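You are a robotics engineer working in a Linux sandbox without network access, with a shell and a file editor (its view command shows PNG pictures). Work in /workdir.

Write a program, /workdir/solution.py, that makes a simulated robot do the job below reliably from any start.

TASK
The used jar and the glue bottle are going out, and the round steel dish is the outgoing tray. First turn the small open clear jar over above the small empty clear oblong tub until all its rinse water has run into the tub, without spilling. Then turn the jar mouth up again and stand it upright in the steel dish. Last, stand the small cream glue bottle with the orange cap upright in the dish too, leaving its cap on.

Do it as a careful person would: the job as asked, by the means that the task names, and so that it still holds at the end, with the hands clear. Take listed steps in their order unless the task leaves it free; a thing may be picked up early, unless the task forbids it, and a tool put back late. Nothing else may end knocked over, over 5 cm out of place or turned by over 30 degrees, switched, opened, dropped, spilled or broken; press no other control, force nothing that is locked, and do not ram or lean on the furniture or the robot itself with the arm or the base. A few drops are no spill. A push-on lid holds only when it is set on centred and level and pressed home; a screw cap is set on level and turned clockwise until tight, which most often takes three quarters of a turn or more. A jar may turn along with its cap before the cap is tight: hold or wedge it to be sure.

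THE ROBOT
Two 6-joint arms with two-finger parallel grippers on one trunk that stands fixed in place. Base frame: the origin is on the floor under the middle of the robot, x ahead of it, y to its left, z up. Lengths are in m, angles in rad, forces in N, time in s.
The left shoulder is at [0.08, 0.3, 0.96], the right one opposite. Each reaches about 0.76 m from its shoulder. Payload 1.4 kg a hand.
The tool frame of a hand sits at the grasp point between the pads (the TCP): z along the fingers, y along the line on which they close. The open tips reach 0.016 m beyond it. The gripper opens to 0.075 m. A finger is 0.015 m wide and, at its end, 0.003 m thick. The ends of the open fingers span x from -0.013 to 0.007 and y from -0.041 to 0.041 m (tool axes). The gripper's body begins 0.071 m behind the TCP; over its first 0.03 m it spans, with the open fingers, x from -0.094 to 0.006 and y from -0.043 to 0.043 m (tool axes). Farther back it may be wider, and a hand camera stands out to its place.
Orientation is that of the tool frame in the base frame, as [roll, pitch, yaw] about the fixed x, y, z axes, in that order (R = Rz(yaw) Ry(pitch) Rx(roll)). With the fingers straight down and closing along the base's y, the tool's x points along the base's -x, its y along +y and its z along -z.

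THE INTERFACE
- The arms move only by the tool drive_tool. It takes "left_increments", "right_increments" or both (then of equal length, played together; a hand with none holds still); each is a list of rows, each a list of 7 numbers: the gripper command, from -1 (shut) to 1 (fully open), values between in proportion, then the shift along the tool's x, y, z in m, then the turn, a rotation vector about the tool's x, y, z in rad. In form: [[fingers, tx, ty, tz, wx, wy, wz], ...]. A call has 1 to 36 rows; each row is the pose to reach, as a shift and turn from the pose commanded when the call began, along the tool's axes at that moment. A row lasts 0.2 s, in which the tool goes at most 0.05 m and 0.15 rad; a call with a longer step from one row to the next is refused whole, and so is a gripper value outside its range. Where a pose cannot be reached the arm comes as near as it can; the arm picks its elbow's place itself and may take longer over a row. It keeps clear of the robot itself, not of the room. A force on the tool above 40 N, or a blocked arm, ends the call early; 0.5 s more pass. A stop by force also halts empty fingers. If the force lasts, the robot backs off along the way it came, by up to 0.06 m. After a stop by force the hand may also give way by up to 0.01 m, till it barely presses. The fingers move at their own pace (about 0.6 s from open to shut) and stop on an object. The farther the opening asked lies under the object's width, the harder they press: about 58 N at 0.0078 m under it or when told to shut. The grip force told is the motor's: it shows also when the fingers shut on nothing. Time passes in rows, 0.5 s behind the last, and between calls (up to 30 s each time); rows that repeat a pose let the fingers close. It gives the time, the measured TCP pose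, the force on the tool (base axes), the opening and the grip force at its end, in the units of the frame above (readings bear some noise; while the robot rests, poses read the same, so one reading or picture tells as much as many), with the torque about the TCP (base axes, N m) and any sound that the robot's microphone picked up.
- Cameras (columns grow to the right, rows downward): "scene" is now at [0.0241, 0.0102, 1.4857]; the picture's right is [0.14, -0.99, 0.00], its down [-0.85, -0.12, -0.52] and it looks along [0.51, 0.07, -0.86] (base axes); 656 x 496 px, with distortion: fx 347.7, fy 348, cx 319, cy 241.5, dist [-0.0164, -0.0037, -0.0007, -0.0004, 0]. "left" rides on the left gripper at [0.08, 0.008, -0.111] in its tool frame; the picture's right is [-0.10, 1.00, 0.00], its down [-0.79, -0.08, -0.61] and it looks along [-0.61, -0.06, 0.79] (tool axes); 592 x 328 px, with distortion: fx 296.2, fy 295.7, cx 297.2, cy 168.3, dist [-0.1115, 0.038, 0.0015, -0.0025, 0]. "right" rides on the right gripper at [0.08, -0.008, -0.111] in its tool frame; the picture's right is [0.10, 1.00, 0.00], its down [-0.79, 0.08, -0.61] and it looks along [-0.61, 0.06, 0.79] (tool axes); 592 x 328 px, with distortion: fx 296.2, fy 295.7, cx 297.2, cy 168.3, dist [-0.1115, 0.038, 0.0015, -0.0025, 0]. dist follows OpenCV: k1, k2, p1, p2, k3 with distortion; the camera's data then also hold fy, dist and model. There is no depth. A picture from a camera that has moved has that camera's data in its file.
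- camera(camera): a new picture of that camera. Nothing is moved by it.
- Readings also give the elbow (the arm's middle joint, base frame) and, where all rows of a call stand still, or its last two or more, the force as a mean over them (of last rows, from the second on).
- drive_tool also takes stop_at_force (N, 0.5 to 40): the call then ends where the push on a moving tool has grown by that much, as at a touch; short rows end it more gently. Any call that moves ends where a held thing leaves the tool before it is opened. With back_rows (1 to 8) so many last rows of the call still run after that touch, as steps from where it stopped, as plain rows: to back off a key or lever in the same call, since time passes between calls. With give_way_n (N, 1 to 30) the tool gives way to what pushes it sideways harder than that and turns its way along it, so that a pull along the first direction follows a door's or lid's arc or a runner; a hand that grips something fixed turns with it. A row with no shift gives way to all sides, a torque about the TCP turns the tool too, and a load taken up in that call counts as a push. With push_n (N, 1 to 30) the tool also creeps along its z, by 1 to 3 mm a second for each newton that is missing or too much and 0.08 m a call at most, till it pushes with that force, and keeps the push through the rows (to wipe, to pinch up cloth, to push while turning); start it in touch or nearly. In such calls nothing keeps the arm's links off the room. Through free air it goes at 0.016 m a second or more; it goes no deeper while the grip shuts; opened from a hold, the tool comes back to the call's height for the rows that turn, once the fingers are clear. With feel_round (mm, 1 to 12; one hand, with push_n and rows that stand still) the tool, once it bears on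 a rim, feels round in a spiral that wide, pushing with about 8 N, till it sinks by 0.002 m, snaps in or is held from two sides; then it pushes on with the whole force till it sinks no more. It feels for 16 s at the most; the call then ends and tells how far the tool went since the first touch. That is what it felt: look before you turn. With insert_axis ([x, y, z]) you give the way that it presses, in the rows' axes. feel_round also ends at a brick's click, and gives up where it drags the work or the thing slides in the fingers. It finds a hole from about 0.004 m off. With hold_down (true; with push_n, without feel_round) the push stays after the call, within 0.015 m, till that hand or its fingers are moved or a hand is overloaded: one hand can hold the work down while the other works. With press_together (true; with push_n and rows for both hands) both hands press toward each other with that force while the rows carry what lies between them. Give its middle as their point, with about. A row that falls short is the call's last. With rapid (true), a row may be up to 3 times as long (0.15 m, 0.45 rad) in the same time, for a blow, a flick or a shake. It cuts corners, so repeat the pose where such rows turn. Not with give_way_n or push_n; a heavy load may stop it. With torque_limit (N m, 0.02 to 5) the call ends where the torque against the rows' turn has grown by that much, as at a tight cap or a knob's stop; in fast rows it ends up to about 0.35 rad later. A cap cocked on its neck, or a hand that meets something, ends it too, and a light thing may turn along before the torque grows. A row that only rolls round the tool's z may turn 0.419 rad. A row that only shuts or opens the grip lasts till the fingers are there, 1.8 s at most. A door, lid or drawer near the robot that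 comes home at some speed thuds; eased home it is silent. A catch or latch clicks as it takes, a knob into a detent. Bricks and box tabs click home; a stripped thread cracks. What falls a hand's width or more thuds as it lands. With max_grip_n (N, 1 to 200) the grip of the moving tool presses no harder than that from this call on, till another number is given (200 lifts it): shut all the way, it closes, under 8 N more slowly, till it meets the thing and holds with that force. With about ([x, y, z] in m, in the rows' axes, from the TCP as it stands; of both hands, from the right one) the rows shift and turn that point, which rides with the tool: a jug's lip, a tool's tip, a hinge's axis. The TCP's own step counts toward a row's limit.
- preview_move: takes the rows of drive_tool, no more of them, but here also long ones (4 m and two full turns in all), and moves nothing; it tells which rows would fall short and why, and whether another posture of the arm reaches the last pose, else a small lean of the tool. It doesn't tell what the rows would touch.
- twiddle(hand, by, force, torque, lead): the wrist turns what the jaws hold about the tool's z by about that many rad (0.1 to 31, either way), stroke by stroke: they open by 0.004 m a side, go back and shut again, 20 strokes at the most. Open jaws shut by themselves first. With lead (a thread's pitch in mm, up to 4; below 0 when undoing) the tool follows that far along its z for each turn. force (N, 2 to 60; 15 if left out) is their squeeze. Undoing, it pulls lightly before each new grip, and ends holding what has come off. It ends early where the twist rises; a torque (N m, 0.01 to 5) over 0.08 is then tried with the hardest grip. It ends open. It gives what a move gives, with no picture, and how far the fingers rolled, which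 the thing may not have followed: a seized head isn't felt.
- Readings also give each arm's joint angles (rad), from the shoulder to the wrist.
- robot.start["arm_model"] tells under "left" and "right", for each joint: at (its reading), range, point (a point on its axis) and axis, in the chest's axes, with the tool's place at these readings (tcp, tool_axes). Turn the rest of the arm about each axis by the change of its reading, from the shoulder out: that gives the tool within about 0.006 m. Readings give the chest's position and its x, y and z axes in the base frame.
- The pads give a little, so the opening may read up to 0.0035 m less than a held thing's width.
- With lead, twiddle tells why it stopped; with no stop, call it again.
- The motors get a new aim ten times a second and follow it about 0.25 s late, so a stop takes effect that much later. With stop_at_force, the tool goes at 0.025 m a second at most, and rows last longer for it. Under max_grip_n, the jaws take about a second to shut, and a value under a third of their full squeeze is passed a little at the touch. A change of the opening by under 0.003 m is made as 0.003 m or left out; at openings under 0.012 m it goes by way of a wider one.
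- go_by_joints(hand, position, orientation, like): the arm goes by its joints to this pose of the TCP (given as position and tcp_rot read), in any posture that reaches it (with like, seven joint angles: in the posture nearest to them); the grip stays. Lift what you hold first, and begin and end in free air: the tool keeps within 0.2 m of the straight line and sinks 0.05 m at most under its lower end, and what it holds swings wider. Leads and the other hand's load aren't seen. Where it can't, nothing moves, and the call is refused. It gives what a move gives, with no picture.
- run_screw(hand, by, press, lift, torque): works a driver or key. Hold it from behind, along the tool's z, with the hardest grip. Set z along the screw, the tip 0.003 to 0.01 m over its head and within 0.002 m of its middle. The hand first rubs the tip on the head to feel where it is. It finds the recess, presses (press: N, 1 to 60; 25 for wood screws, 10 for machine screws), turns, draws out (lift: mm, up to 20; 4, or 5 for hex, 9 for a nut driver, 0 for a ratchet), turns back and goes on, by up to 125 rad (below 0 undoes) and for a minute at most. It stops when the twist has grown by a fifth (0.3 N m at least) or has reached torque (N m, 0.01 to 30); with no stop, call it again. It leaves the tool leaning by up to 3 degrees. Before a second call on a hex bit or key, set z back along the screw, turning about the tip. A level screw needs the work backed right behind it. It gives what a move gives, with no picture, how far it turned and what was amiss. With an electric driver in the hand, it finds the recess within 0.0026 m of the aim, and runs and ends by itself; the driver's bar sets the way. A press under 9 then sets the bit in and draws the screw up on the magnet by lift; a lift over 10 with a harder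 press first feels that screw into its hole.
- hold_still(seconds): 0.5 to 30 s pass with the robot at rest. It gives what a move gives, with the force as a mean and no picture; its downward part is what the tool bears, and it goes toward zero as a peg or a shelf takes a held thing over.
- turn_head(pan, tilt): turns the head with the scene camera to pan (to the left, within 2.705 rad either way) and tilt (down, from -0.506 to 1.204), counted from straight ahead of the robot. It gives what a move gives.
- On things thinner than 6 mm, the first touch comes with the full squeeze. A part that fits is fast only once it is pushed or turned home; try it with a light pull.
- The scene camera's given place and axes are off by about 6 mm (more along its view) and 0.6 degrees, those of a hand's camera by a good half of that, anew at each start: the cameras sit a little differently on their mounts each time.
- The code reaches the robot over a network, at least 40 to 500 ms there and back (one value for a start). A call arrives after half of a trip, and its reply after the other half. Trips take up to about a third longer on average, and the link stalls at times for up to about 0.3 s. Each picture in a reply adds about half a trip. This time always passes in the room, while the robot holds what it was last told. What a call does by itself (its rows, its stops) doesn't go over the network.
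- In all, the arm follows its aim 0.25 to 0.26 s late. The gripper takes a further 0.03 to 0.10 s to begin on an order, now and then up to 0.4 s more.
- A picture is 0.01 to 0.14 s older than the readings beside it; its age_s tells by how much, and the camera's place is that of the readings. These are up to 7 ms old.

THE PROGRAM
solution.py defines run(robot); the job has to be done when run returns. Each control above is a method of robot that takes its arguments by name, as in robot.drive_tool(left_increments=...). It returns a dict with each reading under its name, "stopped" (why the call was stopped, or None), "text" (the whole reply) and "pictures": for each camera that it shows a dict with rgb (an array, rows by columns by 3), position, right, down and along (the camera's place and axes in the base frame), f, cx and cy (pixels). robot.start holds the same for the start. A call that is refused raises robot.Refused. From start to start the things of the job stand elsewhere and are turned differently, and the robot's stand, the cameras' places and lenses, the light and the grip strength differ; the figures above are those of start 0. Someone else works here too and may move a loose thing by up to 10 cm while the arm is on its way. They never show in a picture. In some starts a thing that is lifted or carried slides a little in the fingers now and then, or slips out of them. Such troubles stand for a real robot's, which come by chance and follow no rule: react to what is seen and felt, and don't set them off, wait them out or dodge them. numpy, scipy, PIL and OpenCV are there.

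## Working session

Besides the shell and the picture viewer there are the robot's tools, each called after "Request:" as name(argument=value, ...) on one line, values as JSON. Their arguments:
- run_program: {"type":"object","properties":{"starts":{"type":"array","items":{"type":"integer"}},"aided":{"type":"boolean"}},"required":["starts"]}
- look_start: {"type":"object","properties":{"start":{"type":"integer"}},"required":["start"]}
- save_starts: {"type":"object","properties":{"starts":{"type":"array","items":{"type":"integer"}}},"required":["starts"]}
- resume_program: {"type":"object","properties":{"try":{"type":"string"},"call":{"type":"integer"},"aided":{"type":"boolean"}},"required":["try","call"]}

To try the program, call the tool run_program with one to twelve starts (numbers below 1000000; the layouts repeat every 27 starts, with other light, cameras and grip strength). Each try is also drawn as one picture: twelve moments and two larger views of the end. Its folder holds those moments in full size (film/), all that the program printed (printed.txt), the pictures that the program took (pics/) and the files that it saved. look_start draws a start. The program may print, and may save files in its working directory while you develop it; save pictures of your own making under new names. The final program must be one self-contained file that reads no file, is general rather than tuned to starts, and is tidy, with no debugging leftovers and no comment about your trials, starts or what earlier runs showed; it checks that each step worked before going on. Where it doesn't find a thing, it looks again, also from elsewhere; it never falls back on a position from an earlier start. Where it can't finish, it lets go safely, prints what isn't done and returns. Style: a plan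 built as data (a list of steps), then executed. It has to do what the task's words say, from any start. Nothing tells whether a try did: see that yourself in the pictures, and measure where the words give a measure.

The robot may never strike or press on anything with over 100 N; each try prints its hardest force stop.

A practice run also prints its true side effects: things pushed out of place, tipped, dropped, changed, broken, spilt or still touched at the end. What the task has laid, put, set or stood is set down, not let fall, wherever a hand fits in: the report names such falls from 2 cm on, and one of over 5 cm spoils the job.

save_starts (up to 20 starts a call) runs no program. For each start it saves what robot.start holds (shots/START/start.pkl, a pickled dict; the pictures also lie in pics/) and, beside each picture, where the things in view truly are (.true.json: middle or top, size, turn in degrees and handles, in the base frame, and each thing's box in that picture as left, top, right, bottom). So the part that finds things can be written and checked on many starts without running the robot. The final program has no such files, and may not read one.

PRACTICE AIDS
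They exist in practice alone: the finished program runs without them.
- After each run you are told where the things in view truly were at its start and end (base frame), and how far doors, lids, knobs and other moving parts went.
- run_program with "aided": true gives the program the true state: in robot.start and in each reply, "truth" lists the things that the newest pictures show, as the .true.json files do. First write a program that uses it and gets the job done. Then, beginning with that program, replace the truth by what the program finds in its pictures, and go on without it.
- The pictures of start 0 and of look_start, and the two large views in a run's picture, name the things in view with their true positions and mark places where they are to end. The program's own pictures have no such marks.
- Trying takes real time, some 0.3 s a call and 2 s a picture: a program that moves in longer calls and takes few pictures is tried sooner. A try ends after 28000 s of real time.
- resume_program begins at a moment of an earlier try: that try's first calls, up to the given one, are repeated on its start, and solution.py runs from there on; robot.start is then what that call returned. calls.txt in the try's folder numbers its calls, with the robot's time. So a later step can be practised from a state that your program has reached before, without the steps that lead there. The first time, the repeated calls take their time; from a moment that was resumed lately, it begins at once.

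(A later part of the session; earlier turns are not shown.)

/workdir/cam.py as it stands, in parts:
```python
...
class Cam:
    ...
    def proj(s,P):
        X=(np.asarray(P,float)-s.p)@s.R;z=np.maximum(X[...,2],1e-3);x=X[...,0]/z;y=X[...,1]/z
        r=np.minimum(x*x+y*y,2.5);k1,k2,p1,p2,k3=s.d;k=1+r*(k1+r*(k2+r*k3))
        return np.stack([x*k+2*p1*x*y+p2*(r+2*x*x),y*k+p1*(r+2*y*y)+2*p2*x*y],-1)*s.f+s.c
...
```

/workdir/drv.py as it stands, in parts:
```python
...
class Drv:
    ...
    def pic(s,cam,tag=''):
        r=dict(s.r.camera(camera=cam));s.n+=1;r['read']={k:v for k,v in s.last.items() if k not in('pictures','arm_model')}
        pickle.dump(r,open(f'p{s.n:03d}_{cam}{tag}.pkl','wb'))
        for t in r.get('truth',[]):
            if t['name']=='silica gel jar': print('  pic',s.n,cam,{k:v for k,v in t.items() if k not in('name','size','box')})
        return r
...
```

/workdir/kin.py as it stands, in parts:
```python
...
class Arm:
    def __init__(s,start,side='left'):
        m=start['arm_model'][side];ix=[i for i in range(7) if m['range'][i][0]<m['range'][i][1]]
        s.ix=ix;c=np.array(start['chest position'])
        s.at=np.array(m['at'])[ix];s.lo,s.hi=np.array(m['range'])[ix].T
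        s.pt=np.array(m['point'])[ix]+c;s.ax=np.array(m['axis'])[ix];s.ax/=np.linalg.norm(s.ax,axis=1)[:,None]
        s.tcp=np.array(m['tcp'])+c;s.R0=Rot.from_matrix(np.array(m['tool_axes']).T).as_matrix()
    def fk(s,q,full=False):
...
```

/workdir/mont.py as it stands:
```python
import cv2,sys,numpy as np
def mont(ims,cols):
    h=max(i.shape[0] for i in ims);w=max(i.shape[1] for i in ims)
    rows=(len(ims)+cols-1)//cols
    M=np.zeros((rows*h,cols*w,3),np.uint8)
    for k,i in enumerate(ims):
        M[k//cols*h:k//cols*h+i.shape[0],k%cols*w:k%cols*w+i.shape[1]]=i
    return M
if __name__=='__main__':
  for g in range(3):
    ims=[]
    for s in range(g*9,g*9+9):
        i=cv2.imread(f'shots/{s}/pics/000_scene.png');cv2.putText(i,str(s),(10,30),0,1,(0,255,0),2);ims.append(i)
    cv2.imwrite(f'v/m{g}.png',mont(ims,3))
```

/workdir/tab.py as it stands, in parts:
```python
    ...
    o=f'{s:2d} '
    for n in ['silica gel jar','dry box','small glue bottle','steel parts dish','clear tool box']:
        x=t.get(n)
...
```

View /workdir/v/a.png

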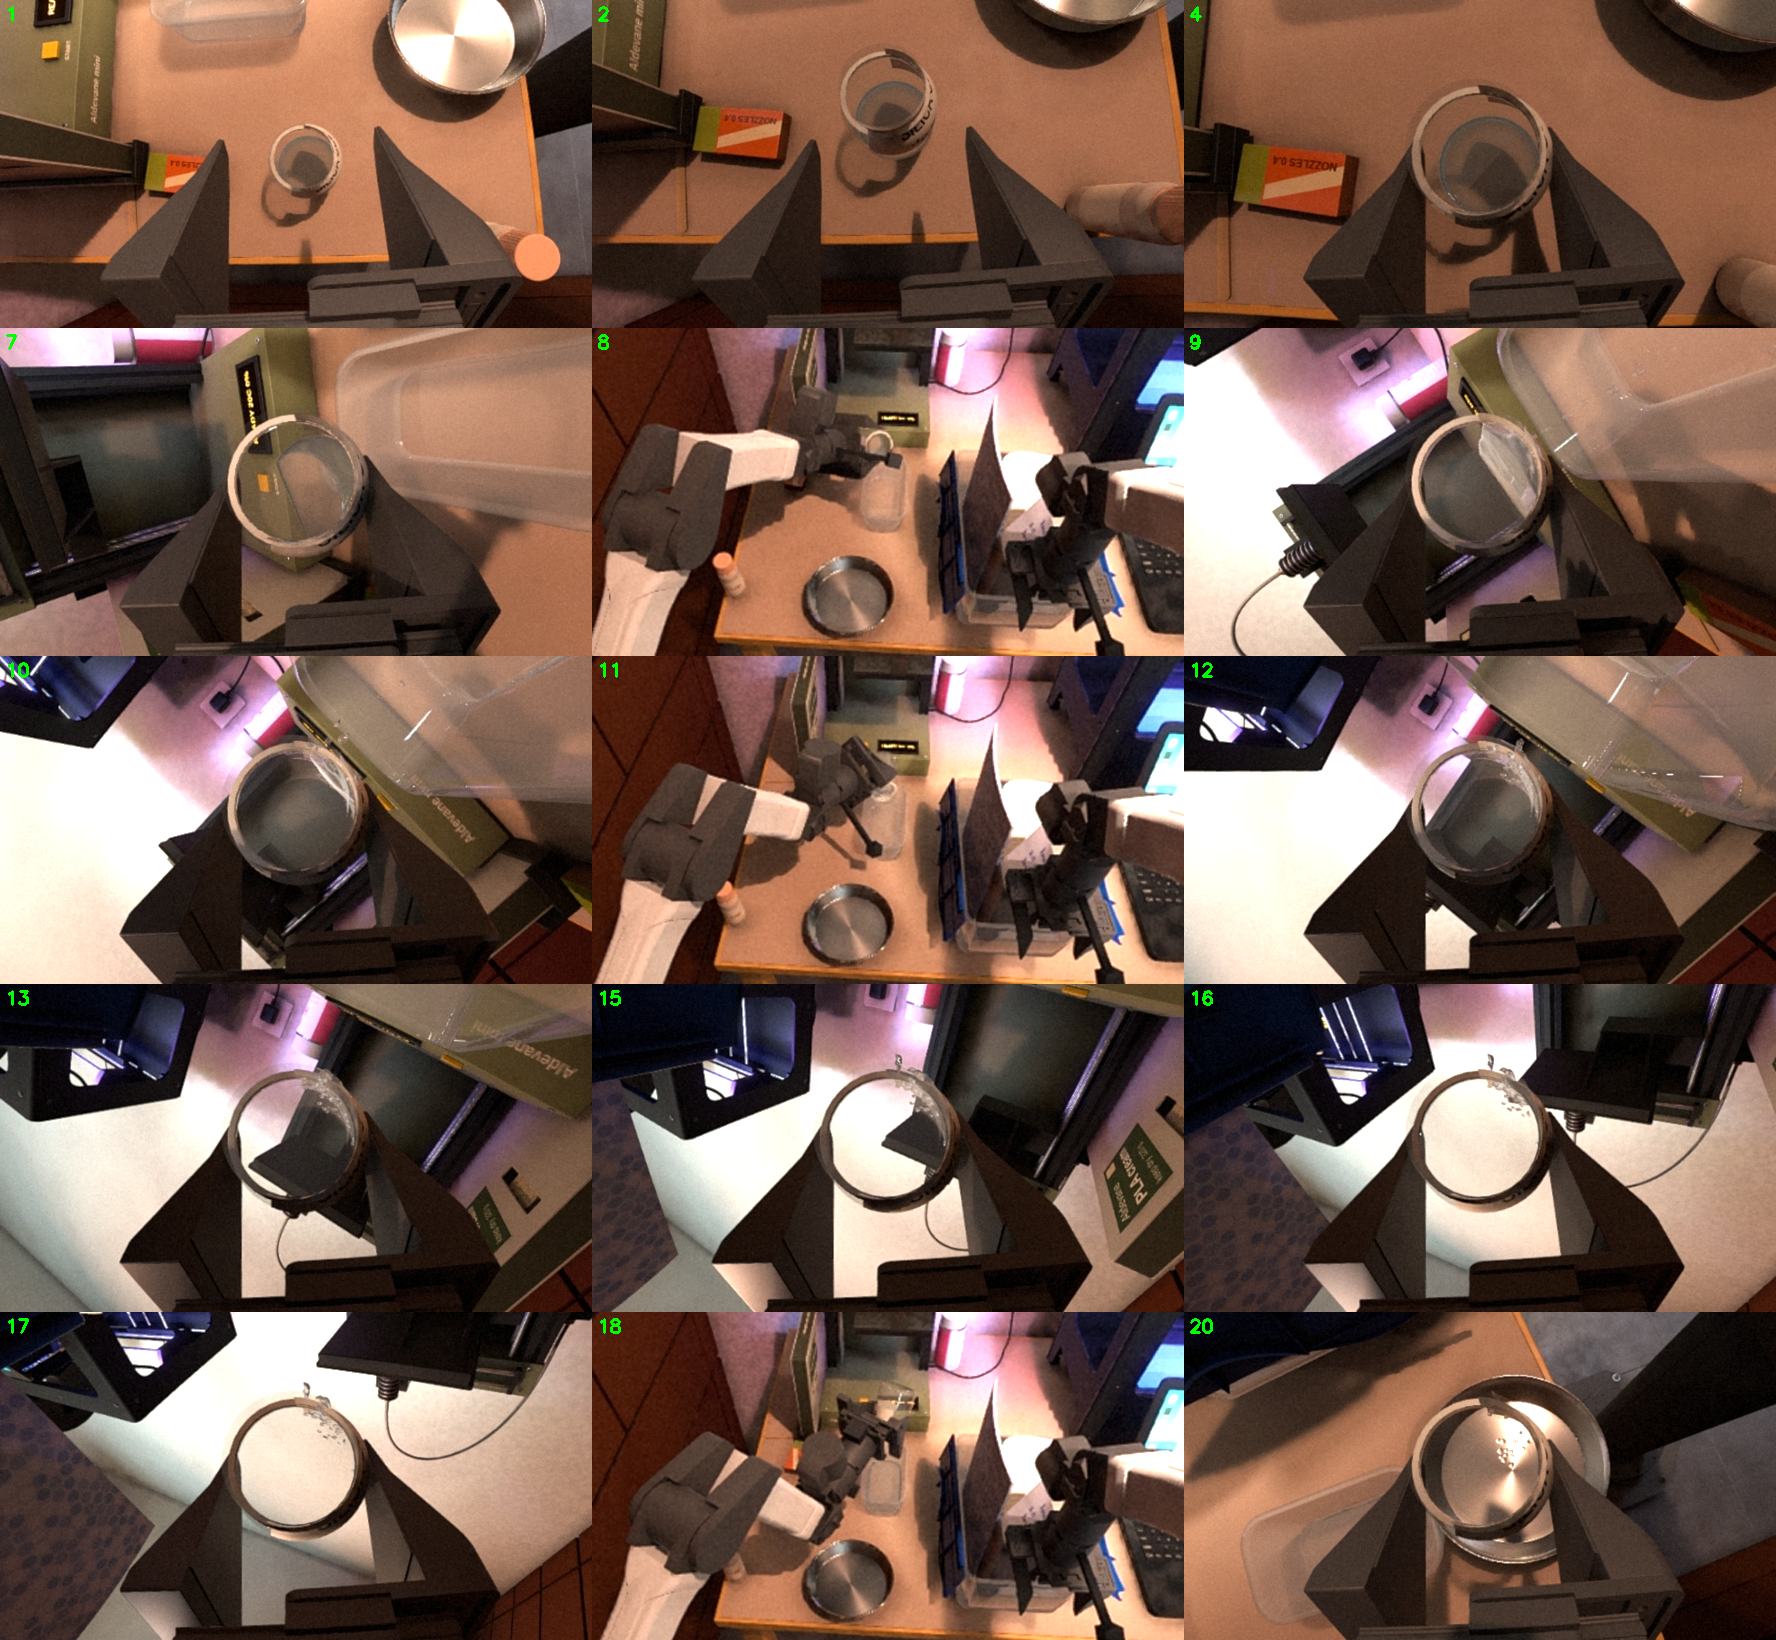

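```bash
cd /workdir; mkdir -p src; cat > src/a_head.py <<'E'
"""Empty the rinse jar into the tub, then stand the jar and the glue bottle in the steel dish.

The left arm does the work. The head camera finds the things on the table, the hand camera
measures them again from close by before every grasp, pour and set-down, and each move is
checked against a model of the arm and of what stands on the table.
"""
import math
from dataclasses import dataclass

import cv2
import numpy as np
from scipy.spatial.transform import Rotation

rad = math.radians
UP = np.array([0.0, 0.0, 1.0])

# Sizes of the things, in m.
TABLE_Z = 0.74
JAR_RADIUS, JAR_HEIGHT, NECK_RADIUS = 0.032, 0.088, 0.0235
RING_RADIUS, RING_HEIGHT = 0.027, 0.070          # the white collar under the jar's neck
BOTTLE_RADIUS, BOTTLE_HEIGHT, CAP_RADIUS = 0.017, 0.113, 0.015
DISH_RADIUS, DISH_HEIGHT, DISH_FLOOR_RADIUS, DISH_FLOOR_Z = 0.074, 0.042, 0.062, 0.754
TUB_HALF, TUB_CORNER, TUB_HEIGHT = (0.081, 0.045), 0.018, 0.061
MAX_OPENING = 0.075


class Trouble(Exception):
    """A step did not work."""


def unit(v):
    return v / np.linalg.norm(v, axis=-1, keepdims=True)


def heading(angle):
    """Level unit vector(s) with this azimuth."""
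    return np.stack([np.cos(angle), np.sin(angle), np.zeros_like(angle, float)], -1)


def turn(axis, angle):
    """Rotation matrix (or a stack of them) about base axis 0, 1 or 2."""
    angle = np.asarray(angle, float)
    i, j = (axis + 1) % 3, (axis + 2) % 3
    R = np.zeros(angle.shape + (3, 3))
    R[..., axis, axis] = 1
    R[..., i, i] = R[..., j, j] = np.cos(angle)
    R[..., j, i], R[..., i, j] = np.sin(angle), -np.sin(angle)
    return R


def rotvec(R):
    return Rotation.from_matrix(R).as_rotvec()


def tool_rotation(azimuth, pitch, yaw=0.0, roll=0.0):
    """Tool axes from a level hand, camera below: pitched down, swung right, then rolled."""
    return turn(2, azimuth) @ turn(1, pitch) @ turn(2, -yaw) @ turn(0, -roll) @ turn(1, math.pi / 2)


E
cat > src/b_arm.py <<'E'
# ---------------------------------------------------------------------------- arm and room

class Arm:
    """Closed-form kinematics of the left arm. A posture is (azimuth, upper arm's elevation,
    forearm's elevation, wrist pitch, wrist yaw, roll); all methods take stacks."""

    def __init__(self, start):
        model = start["arm_model"]["left"]
        live = [i for i, (low, high) in enumerate(model["range"]) if low < high]
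        at = np.array(model["at"])[live]
        points = np.array(model["point"])[live] + start["chest position"]
        tcp, axes = np.add(model["tcp"], start["chest position"]), np.array(model["tool_axes"]).T
        wrist = points[5] + axes[:, 2] * ((points[4] - points[5]) @ axes[:, 2])
        self.base, self.wrist_in_tool = points[0], axes.T @ (wrist - tcp)
        azimuth = math.atan2(*(points[3] - self.base)[1::-1])
        plane = [(heading(azimuth) @ (p - self.base), p[2]) for p in (*points[1:4], wrist)]
        links = np.diff(plane, axis=0)
        self.shoulder, self.lengths = plane[0], np.linalg.norm(links, axis=1)
        rise = np.arctan2(links[:, 1], links[:, 0])
        now = self.joints(np.array([azimuth, rise[0], rise[1], -rise[2], math.pi / 2 - at[4], at[5]]))
        self.low, self.high = np.array(model["range"])[live].T - at + now
        self.low[2] = rad(12)   # keep the elbow off its straight position

    @staticmethod
    def joints(q):
        return np.stack([-q[..., 0], -q[..., 1], q[..., 1] - q[..., 2], q[..., 2] + q[..., 3],
                         -q[..., 4], q[..., 5]], -1)

    def slack(self, q):
        """Angle left to the nearest joint limit; below zero if the posture is out of reach."""
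        joints = self.joints(q)
        return np.minimum(joints - self.low, self.high - joints).min(-1)

    def posture(self, p, R):
        wrist = p + R @ self.wrist_in_tool
        out = wrist - self.base
        azimuth = np.arctan2(out[..., 1], out[..., 0])
        z = (turn(2, -azimuth) @ R)[..., 2]
        pitch, yaw = np.arctan2(-z[..., 2], z[..., 0]), np.arcsin(np.clip(-z[..., 1], -1, 1))
        rest = np.swapaxes(tool_rotation(azimuth, pitch, yaw), -1, -2) @ R
        upper, fore, hand = self.lengths
        ahead = np.hypot(out[..., 0], out[..., 1]) - hand * np.cos(pitch) - self.shoulder[0]
        above = wrist[..., 2] + hand * np.sin(pitch) - self.shoulder[1]
        bend = np.arccos(np.clip((ahead ** 2 + above ** 2 - upper ** 2 - fore ** 2) / (2 * upper * fore), -1, 1))
        rise = np.arctan2(above, ahead) + np.arctan2(fore * np.sin(bend), upper + fore * np.cos(bend))
        roll = -np.arctan2(rest[..., 1, 0], rest[..., 0, 0])
        return np.stack(np.broadcast_arrays(azimuth, rise, rise - bend, pitch, yaw, roll), -1)

    def chain(self, q):
        """Elbow, end of the forearm and wrist centre."""
        along = heading(q[..., 0])
        point = self.base * (1, 1, 0) + along * self.shoulder[0] + UP * self.shoulder[1]
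        points = []
        for length, rise in zip(self.lengths, (q[..., 1:2], q[..., 2:3], -q[..., 3:4])):
            point = point + length * (along * np.cos(rise) + UP * np.sin(rise))
            points.append(point)
        return points

    def pose(self, q):
        R = tool_rotation(q[..., 0], q[..., 3], q[..., 4], q[..., 5])
        return self.chain(q)[2] - R @ self.wrist_in_tool, R

    def balls(self, q, in_tool):
        """Centres and radii of balls that cover the forearm, the wrist and those given in tool axes."""
        elbow, end, wrist = self.chain(q)
        p, R = self.pose(q)
        back = (turn(2, q[..., 0]) @ turn(1, q[..., 3]))[..., 2]
        arm = [(elbow + end) / 2, (elbow + 3 * end) / 4, end, wrist + 0.03 * back, wrist + 0.065 * back]
        hand = p[..., None, :] + in_tool[:, :3] @ np.swapaxes(R, -1, -2)
        return np.concatenate([np.stack(arm, -2), hand], -2), np.r_[[0.042] * len(arm), in_tool[:, 3]]


def hand_balls(opening):
    """Rows (x, y, z, radius) in tool axes that cover the gripper, its camera and the fingers."""
    balls = [(-0.044, 0, z, 0.033) for z in (-0.115, -0.14, -0.166)]
    balls += [(x, y, -0.078, 0.014) for x in (-0.082, -0.044, -0.004) for y in (-0.031, 0, 0.031)]
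    balls += [(0.08, 0.008, -0.111, 0.02), (0.05, 0.005, -0.113, 0.009), (0.02, 0.003, -0.115, 0.009)]
    finger = [(-0.009, 0.002, 0.012, 0.004), (0.004, 0.002, 0.012, 0.004),
              (-0.013, 0.005, -0.006, 0.005), (0.005, 0.005, -0.006, 0.005),
              (-0.024, 0.006, -0.024, 0.006), (0.005, 0.005, -0.024, 0.006), (0.003, 0.012, -0.026, 0.007),
              (-0.038, 0.006, -0.038, 0.006), (-0.036, 0.016, -0.044, 0.007), (0.003, 0.021, -0.044, 0.008),
              (0.005, 0.006, -0.044, 0.007), (-0.058, 0.008, -0.050, 0.007), (-0.073, 0.008, -0.056, 0.007)]
    finger += [(x, y, -0.059, 0.008) for x in (-0.087, -0.055, -0.025, 0.004) for y in (0.008, 0.023)]
    balls += [(x, side * (opening / 2 + y), z, r) for x, y, z, r in finger for side in (-1, 1)]
    return np.array(balls)


@dataclass
class Block:
    """An upright prism with rounded corners; with a hole, a round wall."""
    centre: np.ndarray
    half: tuple
    top: float
    yaw: float = 0.0
    corner: float = 0.0
    bottom: float = 0.0
    hole: float = 0.0

    def distance(self, points):
        level = (points[..., :2] - self.centre[:2]) @ turn(2, self.yaw)[:2, :2]
        over = np.abs(level) - self.half + self.corner
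        side = np.linalg.norm(np.maximum(over, 0), axis=-1) + np.minimum(over.max(-1), 0) - self.corner
        if self.hole:
            side = np.maximum(side, self.hole - np.linalg.norm(level, axis=-1))
        height = np.maximum(points[..., 2] - self.top, self.bottom - points[..., 2])
        return np.hypot(np.maximum(side, 0), np.maximum(height, 0)) + np.minimum(np.maximum(side, height), 0)


def drum(centre, radius, top, **more):
    return Block(centre, (radius, radius), top, corner=radius, **more)


# What is fixed at this bench, as x range, y range and top, from the table's near left corner.
FIXTURES = {
    "table": ((0.0, 0.86), (-1.5, 0.0), TABLE_Z),
    "wall": ((-1.0, 2.0), (0.235, 1.0), 3.0),
    "nozzle pack": ((0.32, 0.41), (-0.122, -0.068), 0.76),
    "filament box": ((0.42, 0.70), (-0.13, -0.07), 0.96),
    "printer base": ((0.475, 0.80), (-0.375, -0.125), 0.80),
    "printer frame": ((0.55, 0.80), (-0.375, -0.11), 1.25),
    "tool box": ((0.02, 0.355), (-0.70, -0.382), 0.88),
    "mailer": ((0.07, 0.29), (-0.55, -0.415), 1.05),
}
CHEST = Block(np.zeros(2), (0.16, 0.46), 0.905, bottom=0.85)


def obstacles(places, without=()):
    """Blocks for the bench and for every thing whose place (x, y, foot height, yaw) is known."""
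    corner = places["table"]
    blocks = [CHEST]
    for xs, ys, top in FIXTURES.values():
        middle = corner[:3] + turn(2, corner[3]) @ (np.mean(xs), np.mean(ys), 0)
        blocks.append(Block(middle, (np.ptp(xs) / 2, np.ptp(ys) / 2), top, corner[3]))
    for name, place in places.items():
        if name in without:
            continue
        if name == "jar":
            blocks += [drum(place, JAR_RADIUS, place[2] + 0.06), drum(place, RING_RADIUS, place[2] + JAR_HEIGHT)]
        elif name == "bottle":
            blocks.append(drum(place, BOTTLE_RADIUS, place[2] + BOTTLE_HEIGHT))
        elif name == "dish":
            blocks.append(drum(place, DISH_RADIUS, TABLE_Z + DISH_HEIGHT, hole=DISH_RADIUS - 0.006))
        elif name == "tub":
            blocks.append(Block(place, TUB_HALF, TABLE_Z + TUB_HEIGHT, place[3], TUB_CORNER))
    return blocks


def clearance(arm, q, in_tool, blocks):
    """Smallest gap between the arm in posture(s) q and the blocks."""
    centres, radii = arm.balls(q, in_tool)
    return np.min([(block.distance(centres) - radii).min(-1) for block in blocks], axis=0)


E
cat > lay.py <<'E'
import json,numpy as np,math
def truth_places(things):
    t={x['name']:x for x in things};P={}
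    if 'clear tool box' in t: P['table']=np.r_[np.array(t['clear tool box']['centre'][:2])+[0.312-.498,0.273+.232],0.74,0]
    for k,n in [('jar','silica gel jar'),('bottle','small glue bottle'),('tub','dry box'),('dish','nut dish')]:
        if n in t:
            x=t[n];P[k]=np.r_[x.get('centre',x.get('top'))[:2],x.get('foot_top_z',[.74])[0],math.radians(x['yaw'])]
    return P
def layout(s): return truth_places(json.load(open(f'shots/{s}/pics/000_scene.true.json'))['things'])
E
cat > t1.py <<'E'
exec(open('src/a_head.py').read()+open('src/b_arm.py').read())
import pickle,glob
from lay import *
np.set_printoptions(precision=3,suppress=True,linewidth=220)
st=pickle.load(open('shots/4/start.pkl','rb'));arm=Arm(st)
print(arm.lengths,arm.wrist_in_tool,np.degrees(arm.low),np.degrees(arm.high))
for f in sorted(glob.glob('runs/005_start4/p*.pkl'))[::5]:
    r=pickle.load(open(f,'rb'))['read'];p=np.array(r['left_position']);R=Rotation.from_euler('xyz',r['left_tcp_rot']).as_matrix()
    q=arm.posture(p,R);p2,R2=arm.pose(q);print(np.degrees(arm.joints(q)-np.delete(r['left_joint angles'],2)),p2-p,np.abs(R2-R).max().round(5),arm.chain(q)[0]-r['left_elbow'])
az=np.radians(np.arange(-180,180,5.))
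for s in range(27):
    P=layout(s);o=f'{s:2d}'
    def best(p,psi,w,blocks):
        R=tool_rotation(az,psi);q=arm.posture(p,R);c=clearance(arm,q,hand_balls(w),blocks);c[arm.slack(q)<rad(6)]=-1
        k=c.argmax();return c[k],np.degrees(az[k]),np.degrees(q[k,5]),(c>0.008).sum()
    B=[b for b in obstacles(P,['jar']) if b.top!=TABLE_Z]
    o+=' pick %.3f az%5.0f j6%5.0f n%2d'%best(np.r_[P['jar'][:2],.74+.044],rad(132),.075,B)
    for th in range(-180,180,60):
        p=np.r_[P['dish'][:2],.754+.044]+0.021*heading(rad(th))
        o+=' |%4d %.3f %4.0f'%(th,*best(p,rad(132),.075,B)[:2])
    print(o)
E
python3 t1.py
```

```text
[0.264 0.252 0.074] [-0.044 -0.    -0.166] [-147.996 -177.988   12.     -74.223  -88.    -118.   ] [173.004  28.012 161.216 101.777  88.    118.   ]
[ -0.046 -89.907 -13.822  13.821 -90.013  -0.019] [-0. -0.  0.] 0.0 [ 0. -0.  0.]
[  0.087 -89.969 -13.989  13.865 -90.03    0.116] [ 0. -0. -0.] 0.0 [-0.  0. -0.]
[ -0.054 -89.945 -13.825  13.707 -90.017  -0.046] [-0.  0.  0.] 0.0 [-0.  0. -0.]
[  0.027 -89.981 -13.796  13.745 -89.973   0.021] [-0.  0. -0.] 0.0 [-0. -0.  0.]
[ -0.009 -89.934 -13.89   13.891 -90.014  -0.11 ] [ 0.  0. -0.] 0.0 [-0.     0.001 -0.   ]
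[  0.05  -90.019 -13.794  13.717 -89.926   0.138] [ 0. -0.  0.] 0.0 [ 0.    -0.    -0.001]
 0 pick 0.033 az   65 j6   63 n 6 |-180 0.005   60 |-120 0.006   65 | -60 0.006   70 |   0 0.005   70 |  60 0.011   70 | 120 0.008   85
 1 pick 0.046 az   65 j6   56 n 9 |-180 0.006   50 |-120 0.006   60 | -60 0.005   75 |   0 0.004   75 |  60 0.011   70 | 120 0.008   85
 2 pick 0.028 az  105 j6  112 n 7 |-180 0.010 -165 |-120 0.008 -160 | -60 0.006   65 |   0 0.003 -160 |  60 0.005 -160 | 120 0.004 -165
 3 pick 0.047 az   75 j6   67 n 8 |-180 0.010 -165 |-120 0.008 -155 | -60 0.006   70 |   0 0.007   45 |  60 0.005 -160 | 120 0.004 -165
 4 pick 0.045 az  100 j6  101 n 6 |-180 0.010 -165 |-120 0.008 -150 | -60 0.006   70 |   0 0.007   45 |  60 0.012   60 | 120 0.008   90
 5 pick 0.078 az   60 j6   44 n12 |-180 0.010 -165 |-120 0.008 -160 | -60 0.006   70 |   0 0.005   70 |  60 0.011   60 | 120 0.005   50
 6 pick 0.035 az  105 j6  109 n 9 |-180 0.011 -170 |-120 0.006   60 | -60 0.006   70 |   0 0.007   50 |  60 0.012   60 | 120 0.007   75
 7 pick 0.053 az   35 j6   33 n15 |-180 0.006   50 |-120 0.006   60 | -60 0.006   70 |   0 0.008   40 |  60 0.012   60 | 120 0.007   75
 8 pick 0.050 az   80 j6   76 n 9 |-180 0.009 -170 |-120 0.006   60 | -60 0.006   70 |   0 0.007   45 |  60 0.004   45 | 120 0.005 -170
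 9 pick 0.072 az   95 j6   96 n15 |-180 0.006   50 |-120 0.006   60 | -60 0.006   65 |   0 0.008   40 |  60 0.012   60 | 120 0.007   70
10 pick 0.037 az  110 j6  106 n10 |-180 0.005 -145 |-120 0.005   50 | -60 0.005   55 |   0 0.005 -170 |  60 0.006 -170 | 120 0.004 -145
11 pick 0.039 az   50 j6   47 n 8 |-180 0.010 -165 |-120 0.008 -150 | -60 0.006   70 |   0 0.007   45 |  60 0.012   60 | 120 0.008   80
12 pick 0.038 az  110 j6  112 n 6 |-180 0.009 -160 |-120 0.009 -140 | -60 0.004   50 |   0 0.008   40 |  60 0.006 -120 | 120 0.006 -115
13 pick 0.051 az  100 j6  106 n 3 |-180 0.009 -155 |-120 0.006   65 | -60 0.006   70 |   0 0.005   70 |  60 0.012   65 | 120 0.008   85
14 pick 0.013 az  105 j6  111 n 4 |-180 0.009 -160 |-120 0.006   60 | -60 0.006   70 |   0 0.005   65 |  60 0.012   60 | 120 0.008   85
15 pick 0.054 az  105 j6  108 n 6 |-180 0.006   55 |-120 0.006   65 | -60 0.005   75 |   0 0.004   75 |  60 0.011   70 | 120 0.008   85
16 pick 0.068 az  110 j6  110 n20 |-180 0.010 -165 |-120 0.006   60 | -60 0.005   75 |   0 0.004   75 |  60 0.010   75 | 120 0.007   75
17 pick 0.013 az  100 j6  107 n 3 |-180 0.011 -170 |-120 0.006   60 | -60 0.006   70 |   0 0.006   55 |  60 0.012   60 | 120 0.007   75
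18 pick 0.017 az  105 j6  111 n 4 |-180 0.011 -170 |-120 0.007 -165 | -60 0.006   70 |   0 0.007   50 |  60 0.010   45 | 120 0.005 -170
19 pick 0.051 az   45 j6   35 n15 |-180 0.006   50 |-120 0.006   60 | -60 0.006   70 |   0 0.008   40 |  60 0.012   55 | 120 0.005   65
20 pick 0.076 az   70 j6   59 n 9 |-180 0.011 -170 |-120 0.006   60 | -60 0.006   70 |   0 0.007   50 |  60 0.007   50 | 120 0.005 -170
21 pick 0.043 az  110 j6  112 n14 |-180 0.009 -155 |-120 0.007 -165 | -60 0.006   70 |   0 0.008   40 |  60 0.009   35 | 120 0.005 -170
22 pick 0.034 az   85 j6   89 n 4 |-180 0.009 -165 |-120 0.006   65 | -60 0.006   70 |   0 0.005   70 |  60 0.012   65 | 120 0.008   80
23 pick 0.074 az  105 j6  107 n13 |-180 0.011 -170 |-120 0.007 -170 | -60 0.006   70 |   0 0.007   50 |  60 0.011   50 | 120 0.005 -170
24 pick 0.030 az   80 j6   75 n 7 |-180 0.011 -170 |-120 0.008 -150 | -60 0.006   70 |   0 0.007   50 |  60 0.012   60 | 120 0.008   80
25 pick 0.069 az   75 j6   76 n11 |-180 0.006   50 |-120 0.006   60 | -60 0.006   70 |   0 0.006   60 |  60 0.012   60 | 120 0.007   75
26 pick 0.097 az   85 j6   72 n23 |-180 0.006   50 |-120 0.006   60 | -60 0.005   75 |   0 0.004   80 |  60 0.010   75 | 120 0.008   85
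```

Request:
save_starts(starts=[40,41,42,43,44,45,46,47,48,49,50,51,52,53,54,55,56,57,58,59])

```text
shots/40: start.pkl, pics/000_scene.true.json, pics/000_right.true.json, pics/000_left.true.json
shots/41: start.pkl, pics/000_scene.true.json, pics/000_right.true.json, pics/000_left.true.json
shots/42: start.pkl, pics/000_scene.true.json, pics/000_right.true.json, pics/000_left.true.json
shots/43: start.pkl, pics/000_scene.true.json, pics/000_right.true.json, pics/000_left.true.json
shots/44: start.pkl, pics/000_scene.true.json, pics/000_right.true.json, pics/000_left.true.json
shots/45: start.pkl, pics/000_scene.true.json, pics/000_right.true.json, pics/000_left.true.json
shots/46: start.pkl, pics/000_scene.true.json, pics/000_right.true.json, pics/000_left.true.json
shots/47: start.pkl, pics/000_scene.true.json, pics/000_right.true.json, pics/000_left.true.json
shots/48: start.pkl, pics/000_scene.true.json, pics/000_right.true.json, pics/000_left.true.json
shots/49: start.pkl, pics/000_scene.true.json, pics/000_right.true.json, pics/000_left.true.json
shots/50: start.pkl, pics/000_scene.true.json, pics/000_right.true.json, pics/000_left.true.json
shots/51: start.pkl, pics/000_scene.true.json, pics/000_right.true.json, pics/000_left.true.json
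shots/52: start.pkl, pics/000_scene.true.json, pics/000_right.true.json, pics/000_left.true.json
shots/53: start.pkl, pics/000_scene.true.json, pics/000_right.true.json, pics/000_left.true.json
shots/54: start.pkl, pics/000_scene.true.json, pics/000_right.true.json, pics/000_left.true.json
shots/55: start.pkl, pics/000_scene.true.json, pics/000_right.true.json, pics/000_left.true.json
shots/56: start.pkl, pics/000_scene.true.json, pics/000_right.true.json, pics/000_left.true.json
shots/57: start.pkl, pics/000_scene.true.json, pics/000_right.true.json, pics/000_left.true.json
shots/58: start.pkl, pics/000_scene.true.json, pics/000_right.true.json, pics/000_left.true.json
shots/59: start.pkl, pics/000_scene.true.json, pics/000_right.true.json, pics/000_left.true.json
```

Request:
save_starts(starts=[60,61,62,63,64,65,66,67,68,69,70,71,72,73,74,75,76,77,78,79])

```text
shots/60: start.pkl, pics/000_scene.true.json, pics/000_right.true.json, pics/000_left.true.json
shots/61: start.pkl, pics/000_scene.true.json, pics/000_right.true.json, pics/000_left.true.json
shots/62: start.pkl, pics/000_scene.true.json, pics/000_right.true.json, pics/000_left.true.json
shots/63: start.pkl, pics/000_scene.true.json, pics/000_right.true.json, pics/000_left.true.json
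shots/64: start.pkl, pics/000_scene.true.json, pics/000_right.true.json, pics/000_left.true.json
shots/65: start.pkl, pics/000_scene.true.json, pics/000_right.true.json, pics/000_left.true.json
shots/66: start.pkl, pics/000_scene.true.json, pics/000_right.true.json, pics/000_left.true.json
shots/67: start.pkl, pics/000_scene.true.json, pics/000_right.true.json, pics/000_left.true.json
shots/68: start.pkl, pics/000_scene.true.json, pics/000_right.true.json, pics/000_left.true.json
shots/69: start.pkl, pics/000_scene.true.json, pics/000_right.true.json, pics/000_left.true.json
shots/70: start.pkl, pics/000_scene.true.json, pics/000_right.true.json, pics/000_left.true.json
shots/71: start.pkl, pics/000_scene.true.json, pics/000_right.true.json, pics/000_left.true.json
shots/72: start.pkl, pics/000_scene.true.json, pics/000_right.true.json, pics/000_left.true.json
shots/73: start.pkl, pics/000_scene.true.json, pics/000_right.true.json, pics/000_left.true.json
shots/74: start.pkl, pics/000_scene.true.json, pics/000_right.true.json, pics/000_left.true.json
shots/75: start.pkl, pics/000_scene.true.json, pics/000_right.true.json, pics/000_left.true.json
shots/76: start.pkl, pics/000_scene.true.json, pics/000_right.true.json, pics/000_left.true.json
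shots/77: start.pkl, pics/000_scene.true.json, pics/000_right.true.json, pics/000_left.true.json
shots/78: start.pkl, pics/000_scene.true.json, pics/000_right.true.json, pics/000_left.true.json
shots/79: start.pkl, pics/000_scene.true.json, pics/000_right.true.json, pics/000_left.true.json
```

Request:
save_starts(starts=[80,81,82,83,84,85,86,87,88,89,90,91,92,93,94,95,96,97,98,99])

```text
shots/80: start.pkl, pics/000_scene.true.json, pics/000_right.true.json, pics/000_left.true.json
shots/81: start.pkl, pics/000_scene.true.json, pics/000_right.true.json, pics/000_left.true.json
shots/82: start.pkl, pics/000_scene.true.json, pics/000_right.true.json, pics/000_left.true.json
shots/83: start.pkl, pics/000_scene.true.json, pics/000_right.true.json, pics/000_left.true.json
shots/84: start.pkl, pics/000_scene.true.json, pics/000_right.true.json, pics/000_left.true.json
shots/85: start.pkl, pics/000_scene.true.json, pics/000_right.true.json, pics/000_left.true.json
shots/86: start.pkl, pics/000_scene.true.json, pics/000_right.true.json, pics/000_left.true.json
shots/87: start.pkl, pics/000_scene.true.json, pics/000_right.true.json, pics/000_left.true.json
shots/88: start.pkl, pics/000_scene.true.json, pics/000_right.true.json, pics/000_left.true.json
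shots/89: start.pkl, pics/000_scene.true.json, pics/000_right.true.json, pics/000_left.true.json
shots/90: start.pkl, pics/000_scene.true.json, pics/000_right.true.json, pics/000_left.true.json
shots/91: start.pkl, pics/000_scene.true.json, pics/000_right.true.json, pics/000_left.true.json
shots/92: start.pkl, pics/000_scene.true.json, pics/000_right.true.json, pics/000_left.true.json
shots/93: start.pkl, pics/000_scene.true.json, pics/000_right.true.json, pics/000_left.true.json
shots/94: start.pkl, pics/000_scene.true.json, pics/000_right.true.json, pics/000_left.true.json
shots/95: start.pkl, pics/000_scene.true.json, pics/000_right.true.json, pics/000_left.true.json
shots/96: start.pkl, pics/000_scene.true.json, pics/000_right.true.json, pics/000_left.true.json
shots/97: start.pkl, pics/000_scene.true.json, pics/000_right.true.json, pics/000_left.true.json
shots/98: start.pkl, pics/000_scene.true.json, pics/000_right.true.json, pics/000_left.true.json
shots/99: start.pkl, pics/000_scene.true.json, pics/000_right.true.json, pics/000_left.true.json
```

```bash
cd /workdir; python3 -c "
from cam import *;import pickle
from lay import *
from mont import mont
ims=[]
for s in [1,2,6,10,17,20,21,23]:
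    c=Cam(pickle.load(open(f'shots/{s}/start.pkl','rb'))['pictures']['scene']);C=layout(s)['table']
    X,Y=np.meshgrid(np.arange(.52,-.06,-.002),np.arange(.08,-.42,-.002),indexing='ij')
    uv=c.proj(np.stack([X+C[0],Y+C[1],X*0+.74],-1)).astype(np.float32)
    im=cv2.remap(cv2.GaussianBlur(c.img.astype(np.float32),(0,0),.7),uv[...,0],uv[...,1],1);L=np.log(im+4)
    a=L[...,0]-L[...,2];b=L[...,0]-L[...,1]
    f=lambda a,k:cv2.cvtColor(np.clip(128+k*(a-np.median(a[60:250,50:220])),0,255).astype(np.uint8),8)
    ims.append(np.vstack([np.clip(im*150/np.median(im[...,0]),0,255).astype(np.uint8)[...,::-1],f(a,300),f(b,500)]))
cv2.imwrite('v/a.png',mont(ims,8))
"
```

```text
(no output)
```

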